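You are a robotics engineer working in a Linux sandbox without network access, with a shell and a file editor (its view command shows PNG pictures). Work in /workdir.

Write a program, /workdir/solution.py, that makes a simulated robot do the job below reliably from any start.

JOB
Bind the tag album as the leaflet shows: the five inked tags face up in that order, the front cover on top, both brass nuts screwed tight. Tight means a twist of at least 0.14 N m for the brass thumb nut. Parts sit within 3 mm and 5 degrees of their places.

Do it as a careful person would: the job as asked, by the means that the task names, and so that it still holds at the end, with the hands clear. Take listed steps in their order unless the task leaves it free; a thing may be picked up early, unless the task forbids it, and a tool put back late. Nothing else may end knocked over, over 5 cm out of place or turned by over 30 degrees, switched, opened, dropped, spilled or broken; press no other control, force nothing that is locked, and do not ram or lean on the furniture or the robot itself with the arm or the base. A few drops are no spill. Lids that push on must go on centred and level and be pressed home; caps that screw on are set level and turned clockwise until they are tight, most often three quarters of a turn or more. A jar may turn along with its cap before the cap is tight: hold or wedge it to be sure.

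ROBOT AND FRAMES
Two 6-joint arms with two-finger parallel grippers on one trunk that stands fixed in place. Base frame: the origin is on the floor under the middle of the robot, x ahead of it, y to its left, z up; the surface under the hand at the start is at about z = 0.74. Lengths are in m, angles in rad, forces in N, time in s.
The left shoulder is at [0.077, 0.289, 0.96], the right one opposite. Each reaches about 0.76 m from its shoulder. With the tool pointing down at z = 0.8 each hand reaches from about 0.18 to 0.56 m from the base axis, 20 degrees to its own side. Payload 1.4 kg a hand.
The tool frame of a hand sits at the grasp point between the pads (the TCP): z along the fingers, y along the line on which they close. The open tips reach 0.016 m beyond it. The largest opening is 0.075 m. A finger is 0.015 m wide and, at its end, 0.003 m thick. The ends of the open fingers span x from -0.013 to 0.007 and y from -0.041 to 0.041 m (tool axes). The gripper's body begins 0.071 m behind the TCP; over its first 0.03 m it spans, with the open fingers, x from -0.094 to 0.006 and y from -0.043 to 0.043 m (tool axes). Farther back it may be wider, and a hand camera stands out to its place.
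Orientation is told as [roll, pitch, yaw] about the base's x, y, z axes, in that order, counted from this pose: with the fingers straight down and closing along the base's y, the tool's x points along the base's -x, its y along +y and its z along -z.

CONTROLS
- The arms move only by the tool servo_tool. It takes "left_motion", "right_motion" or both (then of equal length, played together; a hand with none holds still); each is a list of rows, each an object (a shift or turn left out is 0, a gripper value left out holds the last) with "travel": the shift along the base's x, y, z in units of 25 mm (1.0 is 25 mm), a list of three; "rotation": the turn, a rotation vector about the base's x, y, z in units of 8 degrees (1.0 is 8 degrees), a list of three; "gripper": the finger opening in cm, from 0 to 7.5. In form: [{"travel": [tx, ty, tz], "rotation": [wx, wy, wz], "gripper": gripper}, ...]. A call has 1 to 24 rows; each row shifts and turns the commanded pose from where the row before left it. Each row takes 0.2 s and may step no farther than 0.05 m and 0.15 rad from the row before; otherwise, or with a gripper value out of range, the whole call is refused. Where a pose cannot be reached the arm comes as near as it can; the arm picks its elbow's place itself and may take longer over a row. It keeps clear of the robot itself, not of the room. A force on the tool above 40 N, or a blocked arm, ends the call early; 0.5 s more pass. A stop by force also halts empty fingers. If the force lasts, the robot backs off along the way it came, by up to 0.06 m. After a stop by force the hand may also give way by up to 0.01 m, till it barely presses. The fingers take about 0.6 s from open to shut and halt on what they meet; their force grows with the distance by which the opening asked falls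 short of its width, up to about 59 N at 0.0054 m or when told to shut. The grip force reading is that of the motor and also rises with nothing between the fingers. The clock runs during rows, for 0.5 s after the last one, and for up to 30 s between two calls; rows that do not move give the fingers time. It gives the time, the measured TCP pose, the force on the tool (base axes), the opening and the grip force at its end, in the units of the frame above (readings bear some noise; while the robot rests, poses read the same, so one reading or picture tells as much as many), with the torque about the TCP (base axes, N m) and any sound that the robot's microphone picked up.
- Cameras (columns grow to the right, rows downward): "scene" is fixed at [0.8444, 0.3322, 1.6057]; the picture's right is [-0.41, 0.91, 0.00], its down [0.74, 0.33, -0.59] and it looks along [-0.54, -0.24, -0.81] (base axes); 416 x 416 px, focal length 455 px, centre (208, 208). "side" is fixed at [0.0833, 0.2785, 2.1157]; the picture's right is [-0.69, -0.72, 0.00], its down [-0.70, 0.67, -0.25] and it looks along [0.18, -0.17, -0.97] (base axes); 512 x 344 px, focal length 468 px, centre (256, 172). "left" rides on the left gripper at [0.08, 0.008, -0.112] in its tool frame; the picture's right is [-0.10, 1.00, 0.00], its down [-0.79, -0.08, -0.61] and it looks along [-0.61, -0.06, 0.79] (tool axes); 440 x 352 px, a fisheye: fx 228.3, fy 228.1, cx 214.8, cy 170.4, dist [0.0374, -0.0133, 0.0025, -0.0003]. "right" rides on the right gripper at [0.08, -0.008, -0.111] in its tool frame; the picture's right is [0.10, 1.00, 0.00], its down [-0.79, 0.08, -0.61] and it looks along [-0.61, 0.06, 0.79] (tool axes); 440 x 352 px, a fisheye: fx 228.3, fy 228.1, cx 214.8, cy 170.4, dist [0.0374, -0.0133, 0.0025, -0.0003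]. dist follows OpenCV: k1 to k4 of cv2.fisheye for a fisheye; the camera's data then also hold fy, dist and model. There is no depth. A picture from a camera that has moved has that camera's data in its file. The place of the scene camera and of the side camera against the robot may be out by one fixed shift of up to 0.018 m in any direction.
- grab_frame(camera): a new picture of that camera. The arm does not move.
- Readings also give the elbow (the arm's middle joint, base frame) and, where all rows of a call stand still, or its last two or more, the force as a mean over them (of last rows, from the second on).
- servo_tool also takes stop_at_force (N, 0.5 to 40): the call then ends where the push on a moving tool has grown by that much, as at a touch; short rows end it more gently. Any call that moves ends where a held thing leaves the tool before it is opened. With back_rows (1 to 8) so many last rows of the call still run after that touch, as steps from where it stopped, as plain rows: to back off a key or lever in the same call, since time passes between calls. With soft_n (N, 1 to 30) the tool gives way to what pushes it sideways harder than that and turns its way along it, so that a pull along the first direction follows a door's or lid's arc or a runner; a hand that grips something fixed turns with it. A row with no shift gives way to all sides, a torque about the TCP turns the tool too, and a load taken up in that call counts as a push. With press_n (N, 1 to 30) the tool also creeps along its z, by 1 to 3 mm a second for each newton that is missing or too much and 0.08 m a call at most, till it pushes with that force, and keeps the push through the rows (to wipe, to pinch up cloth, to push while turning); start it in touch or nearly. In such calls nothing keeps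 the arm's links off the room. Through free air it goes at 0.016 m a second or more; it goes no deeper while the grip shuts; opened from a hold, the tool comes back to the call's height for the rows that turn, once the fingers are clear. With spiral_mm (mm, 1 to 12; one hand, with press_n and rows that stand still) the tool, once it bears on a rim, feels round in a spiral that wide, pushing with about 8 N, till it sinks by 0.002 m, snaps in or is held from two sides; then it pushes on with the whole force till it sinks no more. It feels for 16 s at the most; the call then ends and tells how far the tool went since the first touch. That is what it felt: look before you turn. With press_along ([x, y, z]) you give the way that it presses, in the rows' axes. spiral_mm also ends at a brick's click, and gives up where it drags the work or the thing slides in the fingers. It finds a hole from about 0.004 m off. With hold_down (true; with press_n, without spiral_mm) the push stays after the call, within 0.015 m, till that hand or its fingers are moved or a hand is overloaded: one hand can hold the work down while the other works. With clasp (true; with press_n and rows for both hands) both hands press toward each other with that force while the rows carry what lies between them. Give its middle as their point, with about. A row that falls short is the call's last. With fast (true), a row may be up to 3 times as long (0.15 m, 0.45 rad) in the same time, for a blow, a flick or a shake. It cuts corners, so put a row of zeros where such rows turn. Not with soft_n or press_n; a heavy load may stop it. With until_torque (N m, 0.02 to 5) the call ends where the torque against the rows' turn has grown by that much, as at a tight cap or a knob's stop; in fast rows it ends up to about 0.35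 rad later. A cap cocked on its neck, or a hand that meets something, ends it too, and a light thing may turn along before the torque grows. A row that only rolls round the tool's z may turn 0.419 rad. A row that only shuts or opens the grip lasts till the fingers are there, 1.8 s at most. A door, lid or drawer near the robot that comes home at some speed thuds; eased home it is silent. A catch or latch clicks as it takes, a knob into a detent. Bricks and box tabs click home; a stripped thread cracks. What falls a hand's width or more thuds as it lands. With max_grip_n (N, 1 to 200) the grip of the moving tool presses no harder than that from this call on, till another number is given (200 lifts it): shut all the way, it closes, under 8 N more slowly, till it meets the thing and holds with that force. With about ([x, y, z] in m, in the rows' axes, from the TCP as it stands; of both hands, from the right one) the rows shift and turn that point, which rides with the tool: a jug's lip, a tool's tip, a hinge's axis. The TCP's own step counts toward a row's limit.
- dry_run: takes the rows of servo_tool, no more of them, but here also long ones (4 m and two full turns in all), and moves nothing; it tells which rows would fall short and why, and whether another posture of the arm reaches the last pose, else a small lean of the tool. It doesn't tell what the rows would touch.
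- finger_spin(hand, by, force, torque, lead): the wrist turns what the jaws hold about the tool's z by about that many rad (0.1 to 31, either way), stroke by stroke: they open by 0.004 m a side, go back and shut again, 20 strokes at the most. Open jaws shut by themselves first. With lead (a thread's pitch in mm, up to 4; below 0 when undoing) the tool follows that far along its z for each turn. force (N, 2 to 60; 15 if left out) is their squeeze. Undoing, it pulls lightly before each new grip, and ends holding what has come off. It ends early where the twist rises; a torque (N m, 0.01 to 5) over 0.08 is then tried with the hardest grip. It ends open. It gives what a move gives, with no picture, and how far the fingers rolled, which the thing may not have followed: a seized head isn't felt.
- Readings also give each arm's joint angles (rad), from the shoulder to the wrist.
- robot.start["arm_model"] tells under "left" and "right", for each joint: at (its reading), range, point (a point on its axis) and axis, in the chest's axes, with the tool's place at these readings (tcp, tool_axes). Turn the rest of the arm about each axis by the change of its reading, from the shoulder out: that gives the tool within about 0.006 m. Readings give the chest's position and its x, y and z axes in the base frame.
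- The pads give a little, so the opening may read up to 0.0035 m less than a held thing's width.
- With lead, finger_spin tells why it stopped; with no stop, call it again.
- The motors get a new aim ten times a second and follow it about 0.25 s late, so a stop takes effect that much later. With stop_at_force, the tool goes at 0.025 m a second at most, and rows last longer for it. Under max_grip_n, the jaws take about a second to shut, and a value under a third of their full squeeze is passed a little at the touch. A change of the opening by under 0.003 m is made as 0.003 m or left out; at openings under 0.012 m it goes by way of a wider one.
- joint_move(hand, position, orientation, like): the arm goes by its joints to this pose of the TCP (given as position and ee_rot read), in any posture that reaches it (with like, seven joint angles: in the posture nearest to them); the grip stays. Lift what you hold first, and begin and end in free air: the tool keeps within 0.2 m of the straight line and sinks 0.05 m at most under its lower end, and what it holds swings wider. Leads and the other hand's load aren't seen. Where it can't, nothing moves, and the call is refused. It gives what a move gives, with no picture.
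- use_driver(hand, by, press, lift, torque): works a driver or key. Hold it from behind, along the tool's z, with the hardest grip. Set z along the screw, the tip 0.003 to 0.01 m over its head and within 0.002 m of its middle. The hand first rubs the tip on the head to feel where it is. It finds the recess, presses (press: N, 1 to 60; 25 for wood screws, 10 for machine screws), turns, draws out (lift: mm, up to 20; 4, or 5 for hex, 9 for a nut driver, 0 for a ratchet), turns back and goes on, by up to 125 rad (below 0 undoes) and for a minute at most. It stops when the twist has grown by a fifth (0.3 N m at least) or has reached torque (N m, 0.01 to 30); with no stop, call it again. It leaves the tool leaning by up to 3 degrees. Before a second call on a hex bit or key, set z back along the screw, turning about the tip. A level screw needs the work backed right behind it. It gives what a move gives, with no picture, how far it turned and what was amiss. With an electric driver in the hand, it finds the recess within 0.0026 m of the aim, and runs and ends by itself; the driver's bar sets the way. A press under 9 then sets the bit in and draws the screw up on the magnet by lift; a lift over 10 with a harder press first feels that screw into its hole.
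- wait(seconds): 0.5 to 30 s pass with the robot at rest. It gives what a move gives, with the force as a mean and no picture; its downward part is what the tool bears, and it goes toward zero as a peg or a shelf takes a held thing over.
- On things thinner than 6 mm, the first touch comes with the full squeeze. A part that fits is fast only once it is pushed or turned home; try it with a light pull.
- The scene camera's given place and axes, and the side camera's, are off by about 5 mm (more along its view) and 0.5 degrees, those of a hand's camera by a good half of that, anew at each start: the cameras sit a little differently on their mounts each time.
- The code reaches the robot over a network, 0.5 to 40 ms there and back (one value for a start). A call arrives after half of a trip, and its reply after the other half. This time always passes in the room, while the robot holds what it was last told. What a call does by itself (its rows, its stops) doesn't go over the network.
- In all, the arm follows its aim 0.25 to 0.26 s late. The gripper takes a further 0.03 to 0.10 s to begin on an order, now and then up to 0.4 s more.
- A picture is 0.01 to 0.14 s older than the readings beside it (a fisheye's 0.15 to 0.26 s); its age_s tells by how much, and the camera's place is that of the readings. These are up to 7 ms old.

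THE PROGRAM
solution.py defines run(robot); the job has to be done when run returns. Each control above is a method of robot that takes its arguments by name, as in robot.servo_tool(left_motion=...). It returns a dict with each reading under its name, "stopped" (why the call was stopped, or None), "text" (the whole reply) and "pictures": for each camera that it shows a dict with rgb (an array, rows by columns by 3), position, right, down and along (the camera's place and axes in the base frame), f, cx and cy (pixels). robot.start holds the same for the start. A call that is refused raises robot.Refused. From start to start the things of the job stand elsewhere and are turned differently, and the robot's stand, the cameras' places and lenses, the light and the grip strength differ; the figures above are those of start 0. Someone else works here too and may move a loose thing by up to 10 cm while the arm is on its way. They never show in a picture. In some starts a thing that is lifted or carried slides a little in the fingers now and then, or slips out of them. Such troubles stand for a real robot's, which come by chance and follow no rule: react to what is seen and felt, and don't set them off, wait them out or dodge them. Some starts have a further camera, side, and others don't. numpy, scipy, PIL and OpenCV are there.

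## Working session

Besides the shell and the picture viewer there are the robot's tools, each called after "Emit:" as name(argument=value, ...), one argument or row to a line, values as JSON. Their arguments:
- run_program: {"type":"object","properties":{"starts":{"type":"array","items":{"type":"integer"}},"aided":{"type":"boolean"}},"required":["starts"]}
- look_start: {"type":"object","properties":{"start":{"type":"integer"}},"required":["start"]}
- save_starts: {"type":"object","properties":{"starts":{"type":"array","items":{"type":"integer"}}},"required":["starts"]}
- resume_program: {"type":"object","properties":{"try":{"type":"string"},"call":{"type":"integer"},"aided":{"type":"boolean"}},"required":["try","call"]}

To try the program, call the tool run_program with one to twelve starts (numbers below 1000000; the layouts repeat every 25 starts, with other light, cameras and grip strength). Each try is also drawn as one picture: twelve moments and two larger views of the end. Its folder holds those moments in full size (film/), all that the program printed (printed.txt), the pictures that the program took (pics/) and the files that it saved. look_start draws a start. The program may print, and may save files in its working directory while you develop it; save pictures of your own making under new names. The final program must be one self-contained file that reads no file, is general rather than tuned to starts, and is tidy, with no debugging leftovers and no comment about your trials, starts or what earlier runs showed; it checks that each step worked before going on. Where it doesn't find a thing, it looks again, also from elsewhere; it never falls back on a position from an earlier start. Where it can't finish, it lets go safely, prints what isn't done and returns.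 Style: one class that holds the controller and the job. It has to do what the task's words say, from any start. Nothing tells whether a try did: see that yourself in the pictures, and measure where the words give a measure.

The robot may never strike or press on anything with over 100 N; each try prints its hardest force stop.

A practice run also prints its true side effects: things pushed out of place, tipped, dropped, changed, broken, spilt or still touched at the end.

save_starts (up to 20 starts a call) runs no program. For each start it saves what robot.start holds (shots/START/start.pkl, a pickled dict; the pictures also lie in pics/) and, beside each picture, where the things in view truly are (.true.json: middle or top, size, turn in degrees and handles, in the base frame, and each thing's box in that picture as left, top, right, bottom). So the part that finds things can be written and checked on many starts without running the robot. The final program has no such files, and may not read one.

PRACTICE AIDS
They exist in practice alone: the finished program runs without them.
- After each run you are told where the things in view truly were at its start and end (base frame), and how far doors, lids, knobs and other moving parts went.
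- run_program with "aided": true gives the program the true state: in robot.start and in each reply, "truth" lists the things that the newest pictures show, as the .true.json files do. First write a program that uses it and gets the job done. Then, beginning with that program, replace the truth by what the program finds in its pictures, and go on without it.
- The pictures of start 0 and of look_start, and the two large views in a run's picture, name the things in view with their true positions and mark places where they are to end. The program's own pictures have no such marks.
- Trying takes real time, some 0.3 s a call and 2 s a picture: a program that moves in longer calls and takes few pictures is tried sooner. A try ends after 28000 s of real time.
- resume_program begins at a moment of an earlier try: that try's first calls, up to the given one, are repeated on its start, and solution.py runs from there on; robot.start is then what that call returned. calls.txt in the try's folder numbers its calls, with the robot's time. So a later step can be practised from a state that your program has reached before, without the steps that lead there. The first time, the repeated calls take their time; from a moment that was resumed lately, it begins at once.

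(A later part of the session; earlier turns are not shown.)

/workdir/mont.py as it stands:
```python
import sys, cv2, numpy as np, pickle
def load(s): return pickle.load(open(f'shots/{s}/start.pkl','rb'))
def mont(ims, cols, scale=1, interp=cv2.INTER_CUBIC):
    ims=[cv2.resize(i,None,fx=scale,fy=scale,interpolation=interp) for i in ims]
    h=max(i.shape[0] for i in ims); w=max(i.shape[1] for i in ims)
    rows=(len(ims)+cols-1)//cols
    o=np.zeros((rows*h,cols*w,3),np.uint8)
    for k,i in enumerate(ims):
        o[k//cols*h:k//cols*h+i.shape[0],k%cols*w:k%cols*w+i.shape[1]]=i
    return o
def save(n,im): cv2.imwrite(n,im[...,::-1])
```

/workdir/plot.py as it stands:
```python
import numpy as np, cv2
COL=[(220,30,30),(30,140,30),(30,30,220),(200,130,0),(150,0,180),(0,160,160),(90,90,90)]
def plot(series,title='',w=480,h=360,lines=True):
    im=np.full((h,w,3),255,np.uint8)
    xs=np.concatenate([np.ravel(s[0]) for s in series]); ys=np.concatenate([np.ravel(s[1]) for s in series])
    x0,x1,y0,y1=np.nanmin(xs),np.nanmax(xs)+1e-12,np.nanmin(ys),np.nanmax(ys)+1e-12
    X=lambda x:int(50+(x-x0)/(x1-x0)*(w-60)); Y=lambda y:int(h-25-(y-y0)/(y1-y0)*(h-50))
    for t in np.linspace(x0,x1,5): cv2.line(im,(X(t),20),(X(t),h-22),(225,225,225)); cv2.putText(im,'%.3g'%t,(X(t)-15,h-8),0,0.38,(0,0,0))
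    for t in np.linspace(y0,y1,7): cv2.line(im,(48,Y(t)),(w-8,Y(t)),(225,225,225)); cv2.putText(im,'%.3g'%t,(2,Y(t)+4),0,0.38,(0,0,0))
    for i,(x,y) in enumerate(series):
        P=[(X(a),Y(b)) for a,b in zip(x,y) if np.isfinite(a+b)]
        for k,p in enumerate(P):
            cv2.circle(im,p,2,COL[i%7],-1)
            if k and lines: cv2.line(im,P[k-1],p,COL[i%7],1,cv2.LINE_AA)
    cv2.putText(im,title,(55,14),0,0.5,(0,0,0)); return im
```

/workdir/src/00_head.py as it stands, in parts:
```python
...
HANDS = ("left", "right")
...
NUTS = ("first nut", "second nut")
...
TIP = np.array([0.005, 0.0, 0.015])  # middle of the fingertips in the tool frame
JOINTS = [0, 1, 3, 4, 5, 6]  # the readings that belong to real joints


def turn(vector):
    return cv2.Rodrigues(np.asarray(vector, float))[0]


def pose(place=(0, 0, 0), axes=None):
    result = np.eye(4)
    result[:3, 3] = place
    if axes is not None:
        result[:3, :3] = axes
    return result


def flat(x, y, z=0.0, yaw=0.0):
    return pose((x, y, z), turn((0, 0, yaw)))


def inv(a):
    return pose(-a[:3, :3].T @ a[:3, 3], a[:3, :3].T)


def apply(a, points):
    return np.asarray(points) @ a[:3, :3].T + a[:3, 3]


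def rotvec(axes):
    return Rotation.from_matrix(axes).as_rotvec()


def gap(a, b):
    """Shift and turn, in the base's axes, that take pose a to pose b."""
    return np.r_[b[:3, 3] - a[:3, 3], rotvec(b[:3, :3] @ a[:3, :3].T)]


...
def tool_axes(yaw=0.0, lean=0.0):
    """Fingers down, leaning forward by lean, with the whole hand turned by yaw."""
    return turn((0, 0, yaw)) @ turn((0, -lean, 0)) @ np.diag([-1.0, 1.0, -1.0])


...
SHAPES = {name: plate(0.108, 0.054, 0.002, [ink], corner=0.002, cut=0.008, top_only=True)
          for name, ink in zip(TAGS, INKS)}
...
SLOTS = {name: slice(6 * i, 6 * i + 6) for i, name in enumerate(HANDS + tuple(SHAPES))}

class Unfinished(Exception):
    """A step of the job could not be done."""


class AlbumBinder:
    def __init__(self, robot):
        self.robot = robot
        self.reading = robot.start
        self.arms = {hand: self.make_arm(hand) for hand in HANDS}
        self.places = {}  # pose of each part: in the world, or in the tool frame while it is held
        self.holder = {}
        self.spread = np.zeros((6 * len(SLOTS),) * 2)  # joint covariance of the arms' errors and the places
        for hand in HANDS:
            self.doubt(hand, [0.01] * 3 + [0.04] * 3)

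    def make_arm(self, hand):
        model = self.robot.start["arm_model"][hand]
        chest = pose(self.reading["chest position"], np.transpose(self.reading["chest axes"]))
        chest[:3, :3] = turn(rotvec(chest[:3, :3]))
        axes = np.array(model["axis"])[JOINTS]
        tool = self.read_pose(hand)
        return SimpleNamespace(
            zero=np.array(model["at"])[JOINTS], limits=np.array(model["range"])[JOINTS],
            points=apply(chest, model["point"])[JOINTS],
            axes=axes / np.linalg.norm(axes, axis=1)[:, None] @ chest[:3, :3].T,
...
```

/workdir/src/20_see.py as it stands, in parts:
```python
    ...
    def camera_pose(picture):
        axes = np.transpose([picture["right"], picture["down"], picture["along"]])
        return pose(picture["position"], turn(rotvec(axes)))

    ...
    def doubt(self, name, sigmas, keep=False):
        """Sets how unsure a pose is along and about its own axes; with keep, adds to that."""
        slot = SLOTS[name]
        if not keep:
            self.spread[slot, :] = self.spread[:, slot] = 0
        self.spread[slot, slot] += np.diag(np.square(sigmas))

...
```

```bash
cd /workdir; cat src/20_see.py; cat dv.py; cat t1.py
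```

```text
    # ------------------------------------------------------------------ pictures

    @staticmethod
    def camera_pose(picture):
        axes = np.transpose([picture["right"], picture["down"], picture["along"]])
        return pose(picture["position"], turn(rotvec(axes)))

    def make_view(self, hand, picture):
        return SimpleNamespace(hand=hand, image=picture["rgb"].astype(np.float32), dist=picture["dist"],
                               focal=np.array([picture["f"], picture["fy"]]),
                               centre=np.array([picture["cx"], picture["cy"]]),
                               opening=self.reading[hand + "_width"], support={})

    def pixels(self, view, points):
        """Pixels of points given in the tool frame."""
        p = apply(inv(self.arms[view.hand].mount), points)
        radius = np.maximum(np.hypot(p[..., 0], p[..., 1]), 1e-12)
        angle = np.arctan2(radius, p[..., 2])
        bent = angle * np.polyval([*view.dist[::-1], 1.0], angle ** 2)
        return p[..., :2] * (bent / radius)[..., None] * view.focal + view.centre

    @staticmethod
    def sample(view, pixels):
        at = pixels.reshape(-1, pixels.shape[-2], 2).astype(np.float32)
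        return cv2.remap(view.image, at, None, cv2.INTER_LINEAR).reshape(*pixels.shape[:-1], 3)

    def in_tool(self, view, name):
        return inv(self.tool(view.hand)) @ self.place(name)

    def shadow(self, view, corners):
        """Outline in the picture of the convex body with these corners (tool frame)."""
        points = np.asarray(corners)
        blends = np.linspace(0, 0.5, 3)[:, None, None, None]
        pixels = self.pixels(view, points[:, None] * blends + points[None] * (1 - blends)).reshape(-1, 2)
        return cv2.convexHull(pixels.astype(np.float32))[:, 0]

    def part_shadow(self, view, name):
        shape = SHAPES[name]
        outline = shape.outline[::max(1, len(shape.outline) // 12)]
        corners = [(x, y, z) for x, y in outline for z in (0, -shape.thickness)]
        return self.shadow(view, apply(self.in_tool(view, name), corners))

    def gripper_shadows(self, view):
        finger = np.array([[0.007, 0, 0.016], [0.007, 0.003, 0.016], [0.002, 0, 0.016], [0.007, 0, -0.07],
                           [0.007, 0.026, -0.052], [0.007, 0.027, -0.068], [-0.07, 0, -0.07], [-0.07, 0.02, -0.07]])
        fingers = [(finger + [0, view.opening / 2, 0]) * [1, side, 1] for side in (-1, 1)]
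        body = [(x, y, z) for x in (0.007, -0.09) for y in (-0.056, 0.056) for z in (-0.063, -0.2)]
        return [self.shadow(view, corners) for corners in fingers + [body]]

    def clearance(self, view, pixels, shadows):
        """How many pixels each one lies from the picture's rim and from the given outlines."""
        height, width = view.image.shape[:2]
        middle = pixels - [width / 2, height / 2]
        clear = np.minimum(([width / 2, height / 2] - np.abs(middle)).min(-1), 245 - np.linalg.norm(middle, axis=-1))
        for outline in shadows:
            sides = np.roll(outline, -1, 0) - outline
            normals = sides[:, ::-1] * [1, -1] / np.maximum(np.linalg.norm(sides, axis=1), 1e-6)[:, None]
            clear = np.minimum(clear, (pixels @ normals.T - (outline * normals).sum(1)).max(-1))
        return clear

    def shadows_over(self, view, name):
        """Outlines of everything that can hide the part."""
        if not hasattr(view, "gripper"):
            view.gripper = self.gripper_shadows(view)
        level = self.place(name)[2, 3] + 0.0005
        above = [other for other in self.places if other not in BOARDS and self.place(other)[2, 3] > level
                 and self.in_tool(view, other)[2, 3] > -0.05]
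        return view.gripper + [self.part_shadow(view, other) for other in above]

    # ------------------------------------------------------------------ tracking by edges

    def doubt(self, name, sigmas, keep=False):
        """Sets how unsure a pose is along and about its own axes; with keep, adds to that."""
        slot = SLOTS[name]
        if not keep:
            self.spread[slot, :] = self.spread[:, slot] = 0
        self.spread[slot, slot] += np.diag(np.square(sigmas))

    def lay(self, name, place, sigma, height_sigma=0.0):
        """Notes a part as lying flat at a place known to about sigma."""
        self.holder.pop(name, None)
        self.places[name] = flat(*place[:3, 3], yaw_of(place))
        self.doubt(name, [sigma, sigma, height_sigma, 0, 0, min(sigma / 0.04, 0.12)])

    def marks(self, view, name, shadows):
        """The visible marks of a part's outline and how their pixels follow the unknown poses."""
        shape, frame = SHAPES[name], self.in_tool(view, name)
        eye = apply(inv(frame), self.arms[view.hand].mount[:3, 3])
        xy, out, size, side = np.hsplit(shape.marks, [2, 4, 5])
        facing = ((eye[:2] - xy) * out).sum(1) > 0
        local = np.c_[xy, -shape.thickness * (facing & (not shape.top_only))]
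        along = np.c_[-out[:, 1], out[:, 0], np.zeros(len(xy))] * size
        strip = self.pixels(view, apply(frame, local[:, None] + along[:, None] * np.linspace(-0.42, 0.42, 7)[:, None]))
        points, pixel = apply(frame, local), strip[:, 3]
        run = strip[:, -1] - strip[:, 0]
        length = np.maximum(np.linalg.norm(run, axis=1), 1e-9)
        normal = run[:, ::-1] * [-1, 1] / length[:, None]
        slope = ((self.pixels(view, points[:, None] + 1e-5 * np.eye(3)) - pixel[:, None]) * normal[:, None]).sum(2) / 1e-5
        jacobian = np.zeros((len(xy), len(self.spread)))
        own = slope @ frame[:3, :3]
        jacobian[:, SLOTS[name]] = np.c_[own, np.cross(local, own)]
        if self.holder.get(name) != view.hand:
            jacobian[:, SLOTS[view.hand]] = -np.c_[slope, np.cross(points, slope)]
        clear = self.clearance(view, strip[:, ::3], shadows).min(1)
        keep = (clear > 3) & (length > 0.8) & (np.linalg.norm(points, axis=1) < 0.5)
        return SimpleNamespace(strip=strip[keep], normal=normal[keep], jacobian=jacobian[keep], clear=clear[keep],
                               side=side[keep, 0].astype(int), local=local[keep])

    def find_edges(self, view, name, marks, reach):
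        """Offset along the normal, and strength, of the best edge within reach of each mark."""
        steps = np.arange(-np.ceil(reach.max()) - 3, np.ceil(reach.max()) + 3.1, 0.5)
        lines = marks.strip[:, :, None] + marks.normal[:, None, None] * steps[:, None]
        profile = self.sample(view, lines).mean(1) @ SHAPES[name].colours.T
        fall = (-2 * gaussian_filter1d(profile, 1.6, axis=1, order=1, mode="nearest")).max(2)
        peak = (fall[:, 1:-1] >= fall[:, :-2]) & (fall[:, 1:-1] >= fall[:, 2:])
        distance = np.abs(steps[1:-1]) / reach[:, None]
        merit = np.where(peak & (distance <= 1), fall[:, 1:-1] * (1 - 0.4 * distance ** 2), 0)
        rows, best = np.arange(len(fall)), merit.argmax(1) + 1
        before, strength, after = (fall[rows, best + i] for i in (-1, 0, 1))
        offset = steps[best] + 0.25 * (after - before) / np.maximum(2 * strength - before - after, 1e-6)
        return offset, np.where(merit.max(1) > 0, strength, 0)

    def correct(self, step):
        for name, slot in SLOTS.items():
            change = pose(step[slot][:3], turn(step[slot][3:]))
            if name in HANDS:
                self.arms[name].error = self.arms[name].error @ change
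            elif name in self.places:
                self.places[name] = self.places[name] @ change

    def fit(self, view, names):
        """One update of the arm's error and the parts' places from their edges in a picture."""
        prior, total, posterior = self.spread, np.zeros(len(self.spread)), self.spread
        for round_ in range(7):
            if round_ in (0, 2, 4):
                shadows = {name: self.shadows_over(view, name) for name in names}
            view.edges = {}
            for name in names:
                marks = self.marks(view, name, shadows[name])
                if len(marks.side):
                    sigma = np.sqrt(np.einsum("ij,ij->i", marks.jacobian @ prior, marks.jacobian))
                    reach = np.clip(np.minimum(2.5 * sigma, 16) * 0.55 ** round_, 2.2, None)
                    marks.reach = np.minimum(reach, np.maximum(marks.clear - 2, 2.2))
                    marks.offset, strength = self.find_edges(view, name, marks, marks.reach)
                    marks.trust = np.clip((strength - 1.5) / 4, 0, 1)
                    marks.variance = 0.2 ** 2 + 0.12 ** 2 * np.bincount(marks.side)[marks.side]
                    view.edges[name] = marks
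            if not view.edges:
                break
            jacobian, offset, reach, trust, variance = (
                np.concatenate([getattr(marks, key) for marks in view.edges.values()])
                for key in ("jacobian", "offset", "reach", "trust", "variance"))
            step = np.zeros(len(prior))
            for tightness in (0.8, 0.5, 0.3, 0.25):
                weight = trust / variance / (1 + ((offset - jacobian @ step) / (tightness * reach)) ** 2) ** 2
                weight *= (2.2 / reach) ** 2
                posterior = np.linalg.solve(np.eye(len(prior)) + prior @ (jacobian.T * weight) @ jacobian, prior)
                step = posterior @ jacobian.T @ (weight * (offset + jacobian @ total)) - total
            total += step
            self.correct(step)
        self.spread = (posterior + posterior.T) / 2
        for name, marks in view.edges.items():
            marks.good = (marks.trust > 0.3) & (np.abs(marks.offset) < 0.9)
            view.support[name] = (marks.good.mean(), len(marks.good))

import numpy as np, cv2, glob, pickle, types, json, sys
from mont import *
np.set_printoptions(precision=2,suppress=True,linewidth=220)
def build(extra=()):
    src=''.join(open(f).read() for f in sorted(glob.glob('/workdir/src/*.py'))+list(extra))
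    open('/workdir/built.py','w').write(src)
    import importlib, built; return importlib.reload(built)
def draw(S,b,view,scale=2.5,shadows=True,rows=260):
    im=cv2.resize((255*(view.image/255.)**.8).astype(np.uint8),None,fx=scale,fy=scale,interpolation=cv2.INTER_CUBIC)
    P=lambda u:tuple(int(round(v)) for v in ((np.asarray(u)+.5)*scale-.5)*8)
    if shadows:
        for o in getattr(view,'gripper',[]): cv2.polylines(im,[np.array([P(u) for u in o])],True,(0,160,255),1,cv2.LINE_AA,3)
    for n,m in getattr(view,'edges',{}).items():
        for s,g in zip(m.strip,m.good): cv2.line(im,P(s[1]),P(s[-2]),(0,255,255) if g else (255,0,0),1,cv2.LINE_AA,3)
    if 'album back' in b.places:
        for p in S.POSTS: cv2.circle(im,P(b.pixels(view,S.apply(b.in_tool(view,'album back'),[*p,S.POST_HEIGHT]))),12,(255,255,255),-1,cv2.LINE_AA,3)
    for n in b.holder:
        for p in (S.POSTS if n in S.LEAVES else [(0,0)]): cv2.circle(im,P(b.pixels(view,S.apply(b.in_tool(view,n),[*p,0]))),24,(0,255,0),1,cv2.LINE_AA,3)
    return im[:int(rows*scale)]
NAMES={'album back':'album back','album front cover':'front cover','album tag board':'tag board','album cover board':'cover board',**{c+' album tag':c+' tag' for c in('blue','green','yellow','orange','pink')}}
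def true_places(S,things):
    out={}; k=0
    for t in things:
        n=NAMES.get(t['name'])
        if 'nut' in t['name']: n=S.NUTS[k]; k+=1
        if n: out[n]=S.flat(*t['centre'][:2],t['foot_top_z'][0]+S.SHAPES[n].thickness,np.radians(t['yaw']+90))
    return out
from dv import *; import kin, time
from plot import plot
S=build(); ims=[]; pl=[]
for run in ('004_start0','004_start2'):
  L=pickle.load(open(f'runs/{run}/log.pkl','rb')); st=L[0][2]
  b=S.AlbumBinder(types.SimpleNamespace(start=st))
  for n,T in true_places(S,st['truth']).items(): b.lay(n,T,0.001)
  for h in S.HANDS:
    a=kin.Arm(st,h); D=[];Q=[]
    for n,k,r,m in L[1:]:
        if n=='servo_tool': b.reading=r
        elif m[0]==('idpic',h):
            v=b.make_view(h,r['pictures'][h]); b.doubt(h,[.003]*3+[.02]*3,keep=True); t=time.time(); b.fit(v,list(b.places)); t=time.time()-t
            if not D: b.doubt(h,[.003]*3+[.02]*3); b.fit(v,list(b.places)); ims.append(draw(S,b,v,2.2)); print(t,v.support)
            q=np.array(b.reading[h+'_joint angles'])[kin.J]; T=b.tool(h); Q.append(q); D.append(a.ik(T[:3,3],T[:3,:3],q)[0]-q)
    D=np.array(D)*1000;Q=np.array(Q)*1000; print(run,h,D.mean(0),D.std(0))
    for j in range(6): pl.append(plot([(Q[:,j]-Q[:,j].mean(),D[:,j])],f'{run} {h} j{j}',330,250))
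save('v/a.png',mont(ims,2)); save('v/b.png',mont(pl,6))
```

```bash
cd /workdir; cat kin.py devh.py mont.py tr.py cam.py; cat m3.py
```

```text
import numpy as np
from scipy.spatial.transform import Rotation as Rot
R0=np.diag([-1.,1,-1])
J=[0,1,3,4,5,6]
def rotv(v):
    a=np.linalg.norm(v)
    if a<1e-12: return np.eye(3)
    k=v/a; K=np.array([[0,-k[2],k[1]],[k[2],0,-k[0]],[-k[1],k[0],0]])
    return np.eye(3)+np.sin(a)*K+(1-np.cos(a))*K@K
def logr(R): return Rot.from_matrix(R).as_rotvec()
def rpy(r): return Rot.from_euler('xyz',r).as_matrix()@R0
class Arm:
    def __init__(s,start,h):
        m=start['arm_model'][h]
        s.at=np.array(m['at'])[J]; s.rng=np.array(m['range'])[J]
        s.pt=np.array(m['point'])[J]+[0,0,0.96]; s.ax=np.array(m['axis'])[J]; s.ax/=np.linalg.norm(s.ax,axis=1)[:,None]
        s.tcp=np.array(m['tcp'])+[0,0,0.96]
        u,_,vt=np.linalg.svd(np.array(m['tool_axes']).T); s.R=u@vt
    def fk(s,q,jac=False):
        R=np.eye(3); t=np.zeros(3); A=[];P=[]
        for i in range(6):
            A.append(R@s.ax[i]); P.append(R@s.pt[i]+t)
            Ri=rotv(s.ax[i]*(q[i]-s.at[i])); t=t+R@(s.pt[i]-Ri@s.pt[i]); R=R@Ri
        p=R@s.tcp+t
        if not jac: return p,R@s.R
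        A=np.array(A);P=np.array(P)
        return p,R@s.R,np.vstack([np.cross(A,p-P).T,A.T])
    def ik(s,p,R,q0=None,n=60):
        q=(s.at if q0 is None else q0).copy()
        for _ in range(n):
            p1,R1,Jm=s.fk(q,True)
            e=np.r_[p-p1,logr(R@R1.T)]
            if np.abs(e).max()<1e-7: break
            dq=np.linalg.solve(Jm.T@Jm+1e-6*np.eye(6),Jm.T@e)
            q=q+dq/max(1,np.abs(dq).max()/0.3)
        return q,np.abs(e).max()
import pickle, time
class Dev:
    def __init__(s,robot):
        s.robot=robot; s.r=robot.start; s.log=[('start',{},robot.start,None)]
        s.A={h:Arm(robot.start,h) for h in('left','right')}
        s.cmd={h:s.pose(h) for h in s.A}
    def pose(s,h): return np.array(s.r[h+'_position']), rpy(s.r[h+'_ee_rot'])
    def q(s,h): return np.array(s.r[h+'_joint angles'])[J]
    def call(s,name,note=None,**k):
        r=getattr(s.robot,name)(**k)
        if 'left_position' in r: s.r=r
        s.log.append((name,k,r,(note,dict(s.cmd))))
        if r.get('stopped') or 'reach' in r['text']: print(name,r.get('stopped'),[l for l in r['text'].split('\n') if 'reach' in l])
        return r
    def rows(s,h,poses,g=None):
        out=[]
        for p,R in poses:
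            p0,Q0=s.cmd[h]
            row={'travel':list((p-p0)/0.025),'rotation':list(logr(R@Q0.T)/np.radians(8))}
            if g is not None: row['gripper']=g
            out.append(row); s.cmd[h]=(np.array(p),R)
        return out
    def move(s,h,p,R,g=None,step=0.03,note=None,hold=0,**k):
        p0,Q0=s.cmd[h]; d=np.array(p)-p0; w=logr(R@Q0.T)
        n=int(max(1,np.ceil(np.linalg.norm(d)/step),np.ceil(np.linalg.norm(w)/0.12)))
        P=[(p0+d*i/n,rotv(w*i/n)@Q0) for i in range(1,n+1)]; P+=[P[-1]]*hold
        while P:
            r=s.call('servo_tool',note,**{h+'_motion':s.rows(h,P[:24],g)},**k); P=P[24:]
        return r
    def moveq(s,h,qs,g=None,note=None,**k):
        return s.call('servo_tool',note,**{h+'_motion':s.rows(h,[s.A[h].fk(q) for q in qs],g)},**k)
    def pic(s,c,note=None): return s.call('grab_frame',note,camera=c)['pictures'][c]
    def save(s): pickle.dump(s.log,open('log.pkl','wb'))
import sys, cv2, numpy as np, pickle
def load(s): return pickle.load(open(f'shots/{s}/start.pkl','rb'))
def mont(ims, cols, scale=1, interp=cv2.INTER_CUBIC):
    ims=[cv2.resize(i,None,fx=scale,fy=scale,interpolation=interp) for i in ims]
    h=max(i.shape[0] for i in ims); w=max(i.shape[1] for i in ims)
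    rows=(len(ims)+cols-1)//cols
    o=np.zeros((rows*h,cols*w,3),np.uint8)
    for k,i in enumerate(ims):
        o[k//cols*h:k//cols*h+i.shape[0],k%cols*w:k%cols*w+i.shape[1]]=i
    return o
def save(n,im): cv2.imwrite(n,im[...,::-1])
import json,glob,numpy as np
def truth(s):
    T={}
    for f in glob.glob(f'shots/{s}/pics/*.true.json'):
        for t in json.load(open(f))['things']:
            n=t['name']
            if 'nut' in n:
                n='nut%.3f'%t['centre'][1]
            T[n]=t
    nuts=sorted([k for k in T if k.startswith('nut')])
    for i,k in enumerate(nuts): T['nut%d'%i]=T.pop(k)
    return T
if __name__=='__main__':
    for s in range(25):
        T=truth(s)
        def f(n):
            if n not in T: return '-'
            t=T[n]; return '%6.3f %6.3f %5.3f %5.0f'%(*t['centre'],t['yaw'])
        print(s,'|',f('album back'),'|',f('album tag board'),'|',f('album cover board'),'|',f('album leaflet'))
    for s in range(25):
        T=truth(s); out=[]
        for n,t in sorted(T.items()):
            if 'board' in n or 'leaflet' in n or 'back' in n: continue
            b=T['album tag board'] if t['centre'][1]>0 else T['album cover board']
            a=np.radians(b['yaw']); d=np.array(t['centre'][:2])-b['centre'][:2]
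            out.append('%s %4.0f %4.0f %3.0f'%(n.replace('album ','')[:5],1000*(d@[np.cos(a),np.sin(a)]),1000*(d@[-np.sin(a),np.cos(a)]),t['yaw']-b['yaw']))
        print(s,' | '.join(out))
import numpy as np, cv2
class Cam:
    def __init__(s,p):
        s.rgb=p['rgb']; s.t=np.array(p['position'],float)
        u,_,vt=np.linalg.svd(np.array([p['right'],p['down'],p['along']],float).T); s.R=u@vt
        s.f=np.array([p['f'],p.get('fy',p['f'])]); s.c=np.array([p['cx'],p['cy']]); s.k=p.get('dist') if p.get('model')=='fisheye' else None
    def pix(s,X):
        if s.k is None: return X[...,:2]/X[...,2:]*s.f+s.c
        r=np.maximum(np.hypot(X[...,0],X[...,1]),1e-12); th=np.arctan2(r,X[...,2]); t2=th*th; k=s.k
        d=th*(1+t2*(k[0]+t2*(k[1]+t2*(k[2]+t2*k[3]))))
        return X[...,:2]*(d/r)[...,None]*s.f+s.c
    def proj(s,P): return s.pix((P-s.t)@s.R)
    def top(s,x0,x1,y0,y1,z,res):
        xs=np.arange(x1,x0,-res); ys=np.arange(y1,y0,-res)
        X,Y=np.meshgrid(xs,ys,indexing='ij'); uv=s.proj(np.dstack([X,Y,np.full_like(X,z)])).astype(np.float32)
        return cv2.remap(s.rgb,uv[...,0],uv[...,1],cv2.INTER_LINEAR)
from kin import *; from cam import *; from mont import *
from scipy.optimize import least_squares
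np.set_printoptions(precision=1,suppress=True,linewidth=200)
def toolcam(st,h):
    c=Cam(st['pictures'][h]); R=rpy(st[h+'_ee_rot']); c.t=R.T@(c.t-st[h+'_position']); c.R=R.T@c.R; return c
def tips(rgb,c,w):
    g=cv2.resize(rgb.astype(np.float32).mean(2),None,fx=4,fy=4,interpolation=cv2.INTER_CUBIC); out=[]
    for s in(-1,1):
        u=c.proj(np.array([.007,s*(w/2+.0015),.016])); x,y=((u+.5)*4).astype(int); r=60
        if w<.03: xa,xb=x-40,x+40
        else: xa,xb=x-r,x+r
        p=g[y-r:y+r,xa:xb]; th=(np.percentile(p,5)+np.median(p[:r]))/2
        n,lab=cv2.connectedComponents((p<th).astype(np.uint8)); k=np.bincount(lab[-1][lab[-1]>0]).argmax()
        ys,xs=np.nonzero(lab==k); top=ys.min(); out.append([(xs[ys<top+6].mean()+xa+.5)/4-.5,(top+y-r)/4-.5])
    return np.array(out)
res=[]
for s in (0,2,6,10,12):
    L=pickle.load(open(f'runs/006_start{s}/log.pkl','rb')); st=L[0][2]
    for h in('left','right'):
        c=toolcam(st,h); D=[(m[0][2],tips(r['pictures'][h]['rgb'],c,m[0][2])) for n,k,r,m in L[1:] if n=='grab_frame' and m[0][1]==h and m[0][2]>0.01]
        f=lambda v:np.concatenate([(c.proj(np.array([[v[0],v[1]+sg*(w/2+v[3]),v[2]] for sg in(-1,1)]))-u).ravel() for w,u in D])
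        r=least_squares(f,[0,0,.016,0.001]); print(s,h,r.x*1000,np.abs(r.fun).max(), c.t*1000)
T={'left':[],'right':[]}
for s in range(25):
    st=load(s)
    for h in T:
        c=toolcam(st,h); u=tips(st['pictures'][h]['rgb'],c,.075)
        r=least_squares(lambda v:(c.proj(np.array([[v[0],v[1]+sg*(.0375+.0012),v[2]] for sg in(-1,1)]))-u).ravel(),[0,0,.016]); T[h].append(np.r_[r.x*1000,np.abs(r.fun).max()])
for h in T: print(h,np.median(T[h],0),np.std(T[h],0)); print(np.array(T[h]).T)
st=pickle.load(open('runs/006_start10/log.pkl','rb'))[0][2]; c=toolcam(st,'left')
px=lambda x,y,k:np.array([(x-680*k+100-.5)/2,(y+200-.5)/2])
for name,sg,pts in (('L outer',-1,[(42,275),(758,281),(1507,283)]),('L tip',-1,[(203,85),(914,82),(1646,77)]),('R tip',1,[(445,65),(1093,67),(1720,71)]),('R outer',1,[(637,278),(1273,287),(1872,298)]),('R knee',1,[(601,205),(1240,210),(1845,217)]),('L crease',-1,[(124,256),(850,256),(1605,252)]),('rack',1,[(334,295),(958,298),(1542,315)])):
    r=least_squares(lambda v:np.concatenate([c.proj(np.array([v[0],sg*(w/2+v[1]),v[2]]))-px(*p,k) for k,(w,p) in enumerate(zip((.075,.0541,.0201),pts))]),[0,0,-.02]); print(name,r.x*1000,np.abs(r.fun).max())
```

View /workdir/start0/pics/000_scene.png

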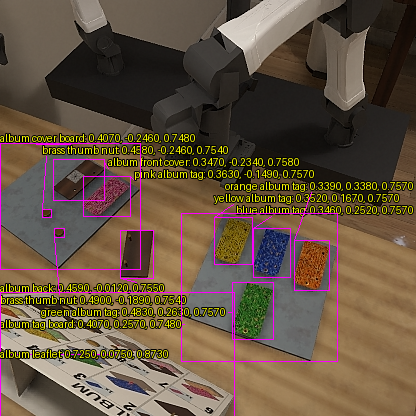

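```bash
cd /workdir; python - <<'E'
import re
s=open('src/00_head.py').read()
s=s[:s.index('class Unfinished')]
s+='''class AlbumBinder:
    def __init__(self, robot):
        self.robot = robot
        self.reading = robot.start
        self.arms = {hand: self.make_arm(hand) for hand in HANDS}
        self.places = {}  # pose of each part: in the world, or in the tool frame while it is held
        self.holder = {}
        self.spread = np.zeros((6 * len(SLOTS),) * 2)  # joint covariance of the arms' offsets and the places
        for hand, arm in self.arms.items():
            arm.angles = self.inverse(hand, self.read_pose(hand), arm.angles)
            self.doubt(hand, [0.015, 0.025, 0.035, 0.04, 0.04, 0.04])

'''
s=s.replace('JOINTS = [0, 1, 3, 4, 5, 6]  # the readings that belong to real joints\n','JOINTS = [0, 1, 3, 4, 5, 6]  # the readings that belong to real joints\nFRICTION = np.array([0.008, 0.032, 0.018, 0.022, 0.018, 0.015])  # first guess of how far each joint trails\n')
open('src/00_head.py','w').write(s)
s=open('src/20_see.py').read()
s=s.replace('''            jacobian[:, SLOTS[view.hand]] = -np.c_[slope, np.cross(points, slope)]''','''            jacobian[:, SLOTS[view.hand]] = -np.c_[slope, np.cross(points, slope)] @ self.own_jacobian(view.hand)''')
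s=s.replace('''            change = pose(step[slot][:3], turn(step[slot][3:]))
            if name in HANDS:
                self.arms[name].error = self.arms[name].error @ change
            elif name in self.places:
                self.places[name] = self.places[name] @ change''','''            if name in HANDS:
                self.arms[name].offset = self.arms[name].offset + step[slot]
            elif name in self.places:
                self.places[name] = self.places[name] @ pose(step[slot][:3], turn(step[slot][3:]))''')
open('src/20_see.py','w').write(s)
E
cat > src/10_move.py <<'E'
    # ------------------------------------------------------------------ arms

    def make_arm(self, hand):
        model = self.robot.start["arm_model"][hand]
        chest = pose(self.reading["chest position"], turn(rotvec(np.transpose(self.reading["chest axes"]))))
        axes = np.array(model["axis"])[JOINTS]
        tool = self.read_pose(hand)
        return SimpleNamespace(
            zero=np.array(model["at"])[JOINTS], limits=np.array(model["range"])[JOINTS],
            points=apply(chest, model["point"])[JOINTS],
            axes=axes / np.linalg.norm(axes, axis=1)[:, None] @ chest[:3, :3].T,
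            rest=chest @ pose(model["tcp"], turn(rotvec(np.transpose(model["tool_axes"])))),
            mount=inv(tool) @ self.camera_pose(self.robot.start["pictures"][hand]),
            angles=np.array(self.reading[hand + "_joint angles"])[JOINTS],
            offset=np.zeros(6),  # true joint angles less the read ones
            lag=np.array([-FRICTION, FRICTION]),  # command less reading after a move down, and after one up
            command=tool, known=(None, None))

    def read_pose(self, hand):
        axes = Rotation.from_euler("xyz", self.reading[hand + "_ee_rot"]).as_matrix() @ tool_axes()
        return pose(self.reading[hand + "_position"], axes)

    def forward(self, hand, angles):
        """Tool pose at these joint angles, and its Jacobian in the base's axes."""
        arm, chain, axes, points = self.arms[hand], np.eye(4), [], []
        if not np.array_equal(angles, arm.known[0]):
            for axis, point, angle in zip(arm.axes, arm.points, angles - arm.zero):
                axes.append(chain[:3, :3] @ axis)
                points.append(apply(chain, point))
                spin = turn(axis * angle)
                chain = chain @ pose(point - spin @ point, spin)
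            tool = chain @ arm.rest
            arm.known = angles.copy(), (tool, np.vstack([np.cross(axes, tool[:3, 3] - points).T, np.transpose(axes)]))
        return arm.known[1]

    def inverse(self, hand, goal, angles):
        """Joint angles near the given ones that put the tool at the goal, or None."""
        for _ in range(40):
            tool, jacobian = self.forward(hand, angles)
            miss = gap(tool, goal)
            if np.abs(miss).max() < 1e-6:
                return angles
            step = np.linalg.solve(jacobian.T @ jacobian + 1e-6 * np.eye(6), jacobian.T @ miss)
            angles = angles + step / max(1, np.abs(step).max() / 0.3)
        return None

    def tool(self, hand):
        """Where the tool truly is, as far as the pictures have shown."""
        return self.forward(hand, self.arms[hand].angles + self.arms[hand].offset)[0].copy()

    def own_jacobian(self, hand):
        tool, jacobian = self.forward(hand, self.arms[hand].angles + self.arms[hand].offset)
        return np.kron(np.eye(2), tool[:3, :3].T) @ jacobian

    def place(self, name):
        return self.tool(self.holder[name]) @ self.places[name] if name in self.holder else self.places[name]

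    def note(self, reply):
        """Takes in new readings; every joint that has moved is known a little less well."""
        self.reading = reply
        for hand, arm in self.arms.items():
            read = np.array(reply[hand + "_joint angles"])[JOINTS]
            angles = self.inverse(hand, self.read_pose(hand), read)
            angles = read if angles is None or np.abs(angles - read).max() > 0.02 else angles
            moved, arm.angles = np.abs(angles - arm.angles), angles
            self.doubt(hand, min(moved.max(), 0.004) + 0.02 * moved + 0.005 * moved.max(), keep=True)
        return reply

    def send(self, hand, commands, grip=None, **options):
        """Plays commanded poses as rows, cutting up any step that is too long for one."""
        arm, rows = self.arms[hand], []
        for command in commands:
            step = gap(arm.command, command)
            count = 1 + int(max(np.linalg.norm(step[:3]) / 0.048, np.linalg.norm(step[3:]) / 0.145))
            rows += [{"travel": (step[:3] / count / 0.025).tolist(),
                      "rotation": (step[3:] / count / np.radians(8)).tolist()}] * count
            arm.command = command
        if grip is not None:
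            rows[0] = dict(rows[0], gripper=100 * grip)
        for first in range(0, len(rows), 24):
            self.note(self.robot.servo_tool(**{hand + "_motion": rows[first:first + 24]}, **options))
        return self.reading

E
cat > devlog.py <<'E'


import pickle as _pickle
class _Proxy:
    def __init__(s, robot):
        s._r = robot; s.start = robot.start; s.Refused = robot.Refused; s.log = [('start', {}, robot.start, None)]; s.tag = None
    def __getattr__(s, name):
        f = getattr(s._r, name)
        def call(**k):
            r = f(**k); s.log.append((name, k, r, s.tag))
            if r.get('stopped') or 'reach' in r['text']: print('   !', len(s.log) - 1, name, r.get('stopped'), [l for l in r['text'].split('\n') if 'reach' in l])
            return r
        return call
    def save(s): _pickle.dump(s.log, open('log.pkl', 'wb'))
np.set_printoptions(precision=1, suppress=True, linewidth=200)
_NAMES={'album back':'album back','album front cover':'front cover','album tag board':'tag board','album cover board':'cover board',**{c+' album tag':c+' tag' for c in('blue','green','yellow','orange','pink')}}
def true_places(things):
    out={}; k=0
    for t in things:
        n=_NAMES.get(t['name'])
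        if 'nut' in t['name']: n=NUTS[k]; k+=1
        if n: out[n]=flat(*t['centre'][:2],t['foot_top_z'][0]+SHAPES[n].thickness,np.radians(t['yaw']+90))
    return out
E
cat > exp5.py <<'E'

def run(robot):
    p=_Proxy(robot); b=AlbumBinder(p); rng=np.random.default_rng(0); D=[]
    try:
        h='left'; arm=b.arms[h]
        q0=b.inverse(h,pose((0.38,0.02,0.85),tool_axes(0,0.35)),arm.angles)
        def go(qs,hold=3): 
            b.send(h,[b.forward(h,q)[0] for q in qs+[qs[-1]]*hold]); return qs[-1]
        go([arm.angles+(q0-arm.angles)*t for t in np.linspace(0,1,10)[1:]])
        for mode,n in (('B3',3),('B1',1),('B6',6)):
            for i in range(14):
                g=q0+rng.uniform(-.006,.006,6)
                go([g-FRICTION-.02]*2,0)
                c=go([g+FRICTION-.02*(1-t) for t in np.linspace(0,1,n+1)[1:]])
                D.append((mode,c,arm.angles.copy()))
            e=np.array([c-q for m,c,q in D if m==mode])*1000; print(mode,e.mean(0),e.std(0))
        for i in range(100):
            s=rng.choice([-1,1],6); before=arm.angles.copy()
            s=np.where(np.abs(before-q0)>.015,np.sign(q0-before),s)
            c=go([before+s*(FRICTION+rng.uniform(-.006,.012,6))]); D.append(('A',c,arm.angles.copy(),before))
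        _pickle.dump(D,open('d.pkl','wb'))
    finally: p.save()
E
cat src/*.py devlog.py exp5.py > solution.py
```

```text
(no output)
```

Emit:
run_program(
  starts=[0,2],
  aided=true,
)

```text
start 0: the program ran to its end; ended at 266 s after 185 calls; force stops 0; side effects: none; picture: runs/007_start0/film.png
truly, at the start (base frame, m): album back middle [0.459, -0.012, 0.755], turned 113.0 degrees; blue album tag middle [0.346, 0.252, 0.757], turned -86.0 degrees; green album tag middle [0.483, 0.263, 0.757], turned -86.0 degrees; yellow album tag middle [0.352, 0.167, 0.757], turned -86.0 degrees; orange album tag middle [0.339, 0.338, 0.757], turned -86.0 degrees; pink album tag middle [0.363, -0.149, 0.757], turned -101.0 degrees; album front cover middle [0.347, -0.234, 0.758], turned -101.0 degrees; brass thumb nut middle [0.49, -0.189, 0.754], turned 150.0 degrees; brass thumb nut middle [0.458, -0.246, 0.754], turned 79.0 degrees; album tag board middle [0.407, 0.257, 0.748], turned -86.0 degrees; album cover board middle [0.407, -0.246, 0.748], turned -101.0 degrees; album leaflet middle [0.725, 0.075, 0.873], turned -94.0 degrees
truly, at the end (base frame, m): album back middle [0.459, -0.012, 0.755], turned 113.0 degrees; blue album tag middle [0.346, 0.252, 0.757], turned -86.0 degrees; green album tag middle [0.483, 0.263, 0.757], turned -86.0 degrees; yellow album tag middle [0.352, 0.167, 0.757], turned -86.0 degrees; orange album tag middle [0.339, 0.338, 0.757], turned -86.0 degrees; pink album tag middle [0.363, -0.149, 0.757], turned -101.0 degrees; album front cover middle [0.347, -0.234, 0.758], turned -101.0 degrees; brass thumb nut middle [0.49, -0.189, 0.754], turned 150.0 degrees; brass thumb nut middle [0.458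, -0.246, 0.754], turned 79.0 degrees; album tag board middle [0.407, 0.257, 0.748], turned -86.0 degrees; album cover board middle [0.407, -0.246, 0.748], turned -101.0 degrees; album leaflet middle [0.725, 0.075, 0.873], turned -94.0 degrees
B3 [ 9.2 24.  13.2 24.9 17.  15.8] [1.1 3.1 6.  3.8 2.4 2.1]
B1 [ 9.5 20.1 19.3 17.5 18.2 14.8] [2.  3.  6.  4.6 2.5 1.9]
B6 [ 6.9 25.8 15.7 21.4 14.8 12.7] [1.7 3.9 4.8 4.5 2.3 1.9]

start 2: the program ran to its end; ended at 265 s after 185 calls; force stops 0; side effects: none; picture: runs/007_start2/film.png
truly, at the start (base frame, m): album back middle [0.394, 0.023, 0.755], turned -46.0 degrees; blue album tag middle [0.36, 0.294, 0.757], turned -103.0 degrees; green album tag middle [0.495, 0.263, 0.757], turned -103.0 degrees; yellow album tag middle [0.341, 0.21, 0.757], turned -103.0 degrees; orange album tag middle [0.379, 0.378, 0.757], turned -103.0 degrees; pink album tag middle [0.359, -0.132, 0.757], turned -97.0 degrees; album front cover middle [0.348, -0.217, 0.758], turned -97.0 degrees; brass thumb nut middle [0.469, -0.152, 0.754], turned 83.0 degrees; brass thumb nut middle [0.46, -0.222, 0.754], turned 83.0 degrees; album cover board middle [0.409, -0.225, 0.748], turned -97.0 degrees; album tag board middle [0.421, 0.28, 0.748], turned -103.0 degrees
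truly, at the end (base frame, m): album back middle [0.394, 0.023, 0.755], turned -46.0 degrees; blue album tag middle [0.36, 0.294, 0.757], turned -103.0 degrees; green album tag middle [0.495, 0.263, 0.757], turned -103.0 degrees; yellow album tag middle [0.341, 0.21, 0.757], turned -103.0 degrees; orange album tag middle [0.379, 0.378, 0.757], turned -103.0 degrees; pink album tag middle [0.359, -0.132, 0.757], turned -97.0 degrees; album front cover middle [0.348, -0.217, 0.758], turned -97.0 degrees; brass thumb nut middle [0.469, -0.152, 0.754], turned 83.0 degrees; brass thumb nut middle [0.46, -0.222, 0.754], turned 83.0 degrees; album cover board middle [0.409, -0.225, 0.748], turned -97.0 degrees; album tag board middle [0.421, 0.28, 0.748], turned -103.0 degrees; album leaflet middle [0.714, 0.012, 0.873], turned -90.0 degrees
B3 [ 7.6 22.5 16.  15.3 16.1 15.3] [1.8 3.4 5.  4.4 1.8 2.2]
B1 [ 9.3 15.5 19.9 12.9 16.6 16.8] [2.1 3.7 5.7 4.  1.8 2.6]
B6 [ 8.4 25.2 14.9 16.3 19.3 15.7] [1.  1.7 3.3 1.8 1.  1.3]
```

```bash
cd /workdir; cat > a3.py <<'E'
import pickle,numpy as np
from plot import plot; from mont import *
import cv2
def scat(x,y,title,w=330,h=250):
    im=np.full((h,w,3),255,np.uint8); x=np.array(x);y=np.array(y)
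    x0,x1,y0,y1=x.min(),x.max()+1e-9,y.min(),y.max()+1e-9
    for a,b in zip(x,y): cv2.circle(im,(int(30+(a-x0)/(x1-x0)*(w-40)),int(h-20-(b-y0)/(y1-y0)*(h-45))),2,(200,0,0),-1)
    cv2.putText(im,f'{title} x[{x0:.0f},{x1:.0f}] y[{y0:.0f},{y1:.0f}]',(3,14),0,.42,(0,0,0),1,cv2.LINE_AA); cv2.rectangle(im,(0,0),(w-1,h-1),(0,0,0)); return im
if __name__=='__main__':
  ims=[]
  for r in ('007_start0','007_start2'):
    D=pickle.load(open(f'runs/{r}/d.pkl','rb'))
    B=[d for d in D if d[0]!='A']; A=[d for d in D if d[0]=='A']; m=np.mean([d[2] for d in B],0)
    for j in range(6): ims.append(scat([1000*(d[1]-m)[j] for d in B],[1000*(d[2]-m)[j] for d in B],f'B j{j}',280))
    for j in range(6): ims.append(scat([1000*(d[1]-d[3])[j] for d in A],[1000*(d[2]-d[3])[j] for d in A],f'A j{j}',280))
  save('v/a.png',mont(ims,6))
E
python a3.py
```

```text
(no output)
```

View /workdir/v/a.png

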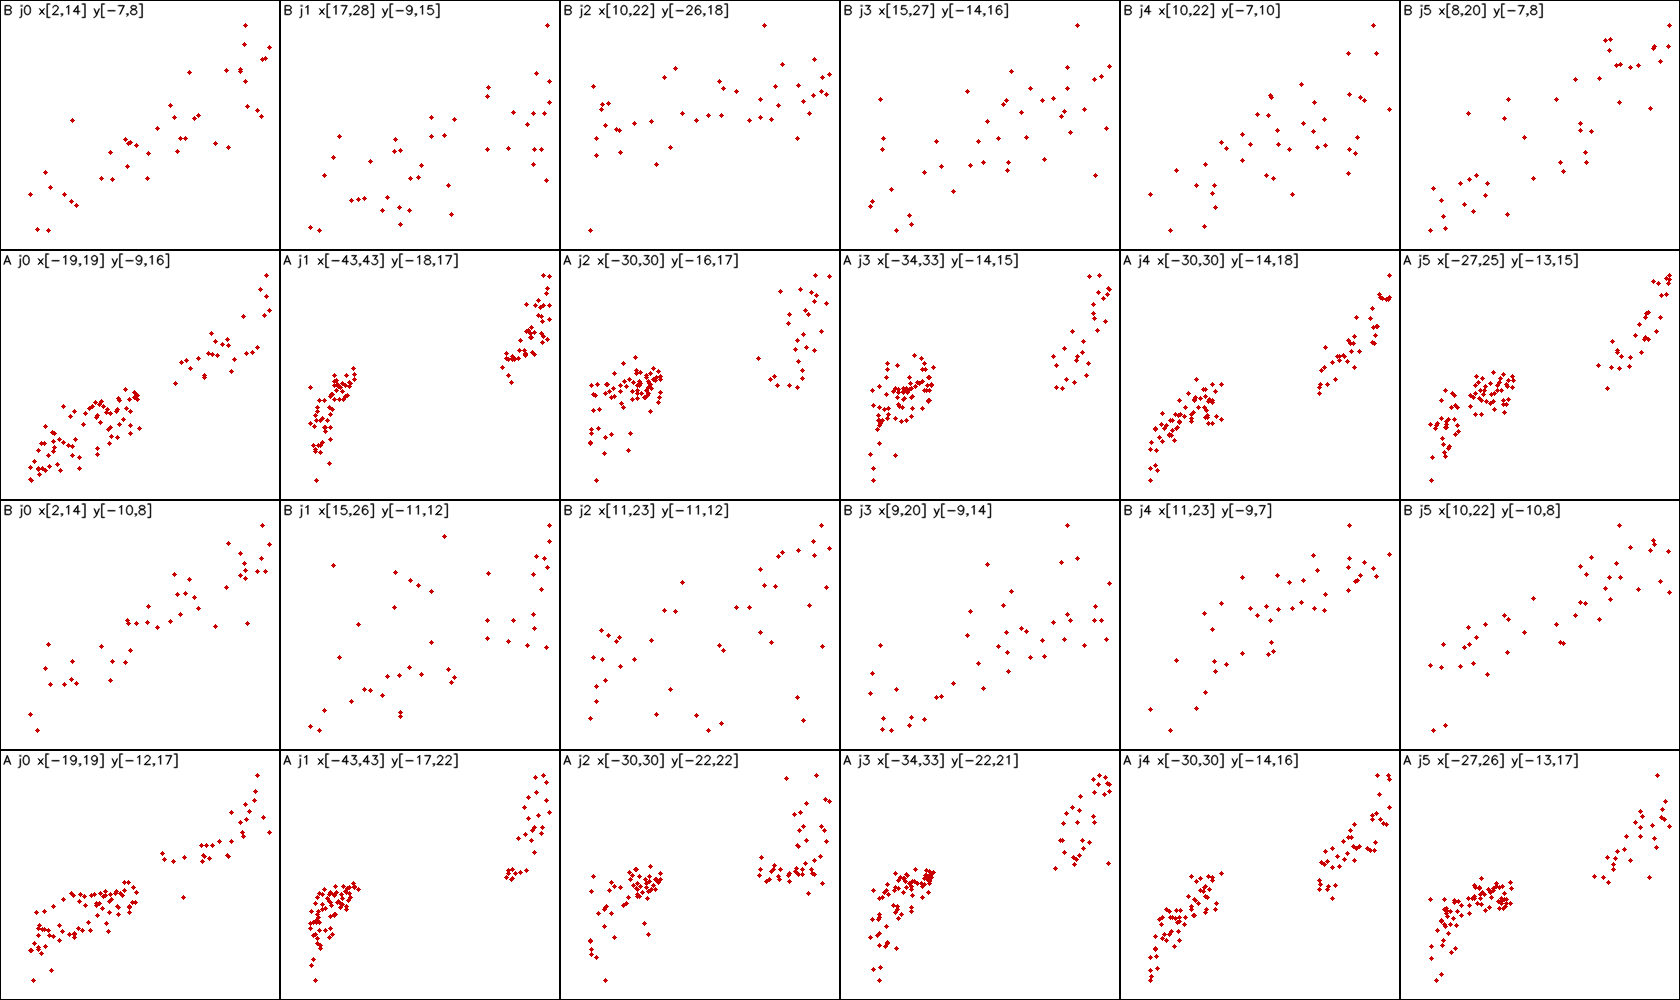

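```bash
cd /workdir; cat exp2.py exp3.py; cat a2.py; cat plot.py
```

```text
def run(robot):
    d=Dev(robot)
    for h,sg in (('left',1),('right',-1)):
        a=d.A[h]
        p=np.array([0.38,0.02*sg,0.83]); R=rpy([0,-0.25,0])
        if h=='right': d.move('left',[0.3,0.3,0.95],rpy([0,0,0]))
        d.move(h,p,R)
        q0,_=a.ik(p,R)
        amp=np.array([0.03,0.04,0.04,0.05,0.05,0.06])
        for k in range(100):
            ph=(k/40.0+0.25)%1; tri=4*ph-1 if ph<0.5 else 3-4*ph
            d.moveq(h,[q0+amp*tri*np.array([1,1,1,-1,1,1])],note=('id',h))
            if k%5==0: d.pic(h,('idpic',h))
    d.save()
def run(robot):
    d=Dev(robot)
    h='right'
    d.move('left',[0.3,0.35,0.97],rpy([0,0,0]))
    def look(cam,yaw,pitch):
        R=rpy([0,-np.radians(pitch),np.radians(yaw)])
        p=np.array(cam)-R@np.array([0.08,-0.008,-0.111])
        d.move(h,p,R,hold=2); d.pic(h)
    look([0.36,-0.08,0.92],25,30)
    look([0.36,-0.08,0.85],25,35)
    look([0.39,-0.06,0.83],25,35)
    look([0.42,-0.05,0.83],25,30)
    look([0.43,-0.12,0.82],75,40)
    look([0.45,-0.10,0.81],75,45)
    look([0.43,-0.12,0.90],75,30)
    look([0.29,-0.22,0.90],-11,0)
    look([0.31,-0.23,0.87],-11,15)
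    look([0.28,-0.22,0.84],-11,30)
    look([0.31,-0.14,0.87],-11,15)
    look([0.28,-0.13,0.84],-11,30)
    look([0.26,-0.18,0.80],-11,50)
    look([0.40,-0.21,0.82],-11,40)
    look([0.42,-0.21,0.84],-11,30)
    d.save()
from kin import *; from plot import *; from mont import *
np.set_printoptions(precision=4,suppress=True,linewidth=200)
ims=[]
for run in ('004_start0','004_start2'):
  L=pickle.load(open(f'runs/{run}/log.pkl','rb')); st=L[0][2]
  for h in ('left','right'):
    a=Arm(st,h); C=[];Q=[];T=[]
    for n,k,r,m in L[1:]:
        if m[0]==('id',h):
            q=np.array(r[h+'_joint angles'])[J]; C.append(a.ik(*m[1][h],q)[0]); Q.append(q)
            T.append(a.fk(q,True)[2].T@np.r_[r[h+'_wrist_force'],r[h+'_moment']])
    C=np.array(C);Q=np.array(Q);T=np.array(T); c0=C.mean(0)
    print(run,h,'kp',[round(np.polyfit(C[:,j]-Q[:,j],T[:,j],1)[0],1) for j in range(6)],'resid',[round(np.std(T[:,j]-np.polyval(np.polyfit(C[:,j]-Q[:,j],T[:,j],1),C[:,j]-Q[:,j])),3) for j in range(6)], 'off',[round(np.polyfit(C[:,j]-Q[:,j],T[:,j],1)[1],2) for j in range(6)])
    for j in range(6): ims.append(plot([((C[:,j]-c0[j])*1000,(Q[:,j]-c0[j])*1000)],f'{run} {h} j{j}',330,300))
save('v/a.png',mont(ims,6))
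import numpy as np, cv2
COL=[(220,30,30),(30,140,30),(30,30,220),(200,130,0),(150,0,180),(0,160,160),(90,90,90)]
def plot(series,title='',w=480,h=360,lines=True):
    im=np.full((h,w,3),255,np.uint8)
    xs=np.concatenate([np.ravel(s[0]) for s in series]); ys=np.concatenate([np.ravel(s[1]) for s in series])
    x0,x1,y0,y1=np.nanmin(xs),np.nanmax(xs)+1e-12,np.nanmin(ys),np.nanmax(ys)+1e-12
    X=lambda x:int(50+(x-x0)/(x1-x0)*(w-60)); Y=lambda y:int(h-25-(y-y0)/(y1-y0)*(h-50))
    for t in np.linspace(x0,x1,5): cv2.line(im,(X(t),20),(X(t),h-22),(225,225,225)); cv2.putText(im,'%.3g'%t,(X(t)-15,h-8),0,0.38,(0,0,0))
    for t in np.linspace(y0,y1,7): cv2.line(im,(48,Y(t)),(w-8,Y(t)),(225,225,225)); cv2.putText(im,'%.3g'%t,(2,Y(t)+4),0,0.38,(0,0,0))
    for i,(x,y) in enumerate(series):
        P=[(X(a),Y(b)) for a,b in zip(x,y) if np.isfinite(a+b)]
        for k,p in enumerate(P):
            cv2.circle(im,p,2,COL[i%7],-1)
            if k and lines: cv2.line(im,P[k-1],p,COL[i%7],1,cv2.LINE_AA)
    cv2.putText(im,title,(55,14),0,0.5,(0,0,0)); return im
```

```bash
cd /workdir; cat > exp6.py <<'E'

def run(robot):
    p=_Proxy(robot); b=AlbumBinder(p); D=[]
    try:
        h='left'; arm=b.arms[h]
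        q0=b.inverse(h,pose((0.38,0.02,0.85),tool_axes(0,0.35)),arm.angles)
        def go(qs,hold=0): 
            b.send(h,[b.forward(h,q)[0] for q in qs+[qs[-1]]*hold]); return qs[-1]
        go([arm.angles+(q0-arm.angles)*t for t in np.linspace(0,1,10)[1:]],3)
        for j in range(6):
            q1=arm.angles.copy(); go([q1],2); A=FRICTION[j]+.016; F=FRICTION[j]-.010
            for x in np.r_[np.arange(F,A,.001),0,-np.arange(F,A,.001),0,np.arange(F-.014,A-.014,.001)]:
                c=go([q1+np.eye(6)[j]*x]); D.append((j,c-q1,arm.angles-q1))
        _pickle.dump(D,open('d.pkl','wb'))
    finally: p.save()
E
cat src/*.py devlog.py exp6.py > solution.py
```

```text
(no output)
```

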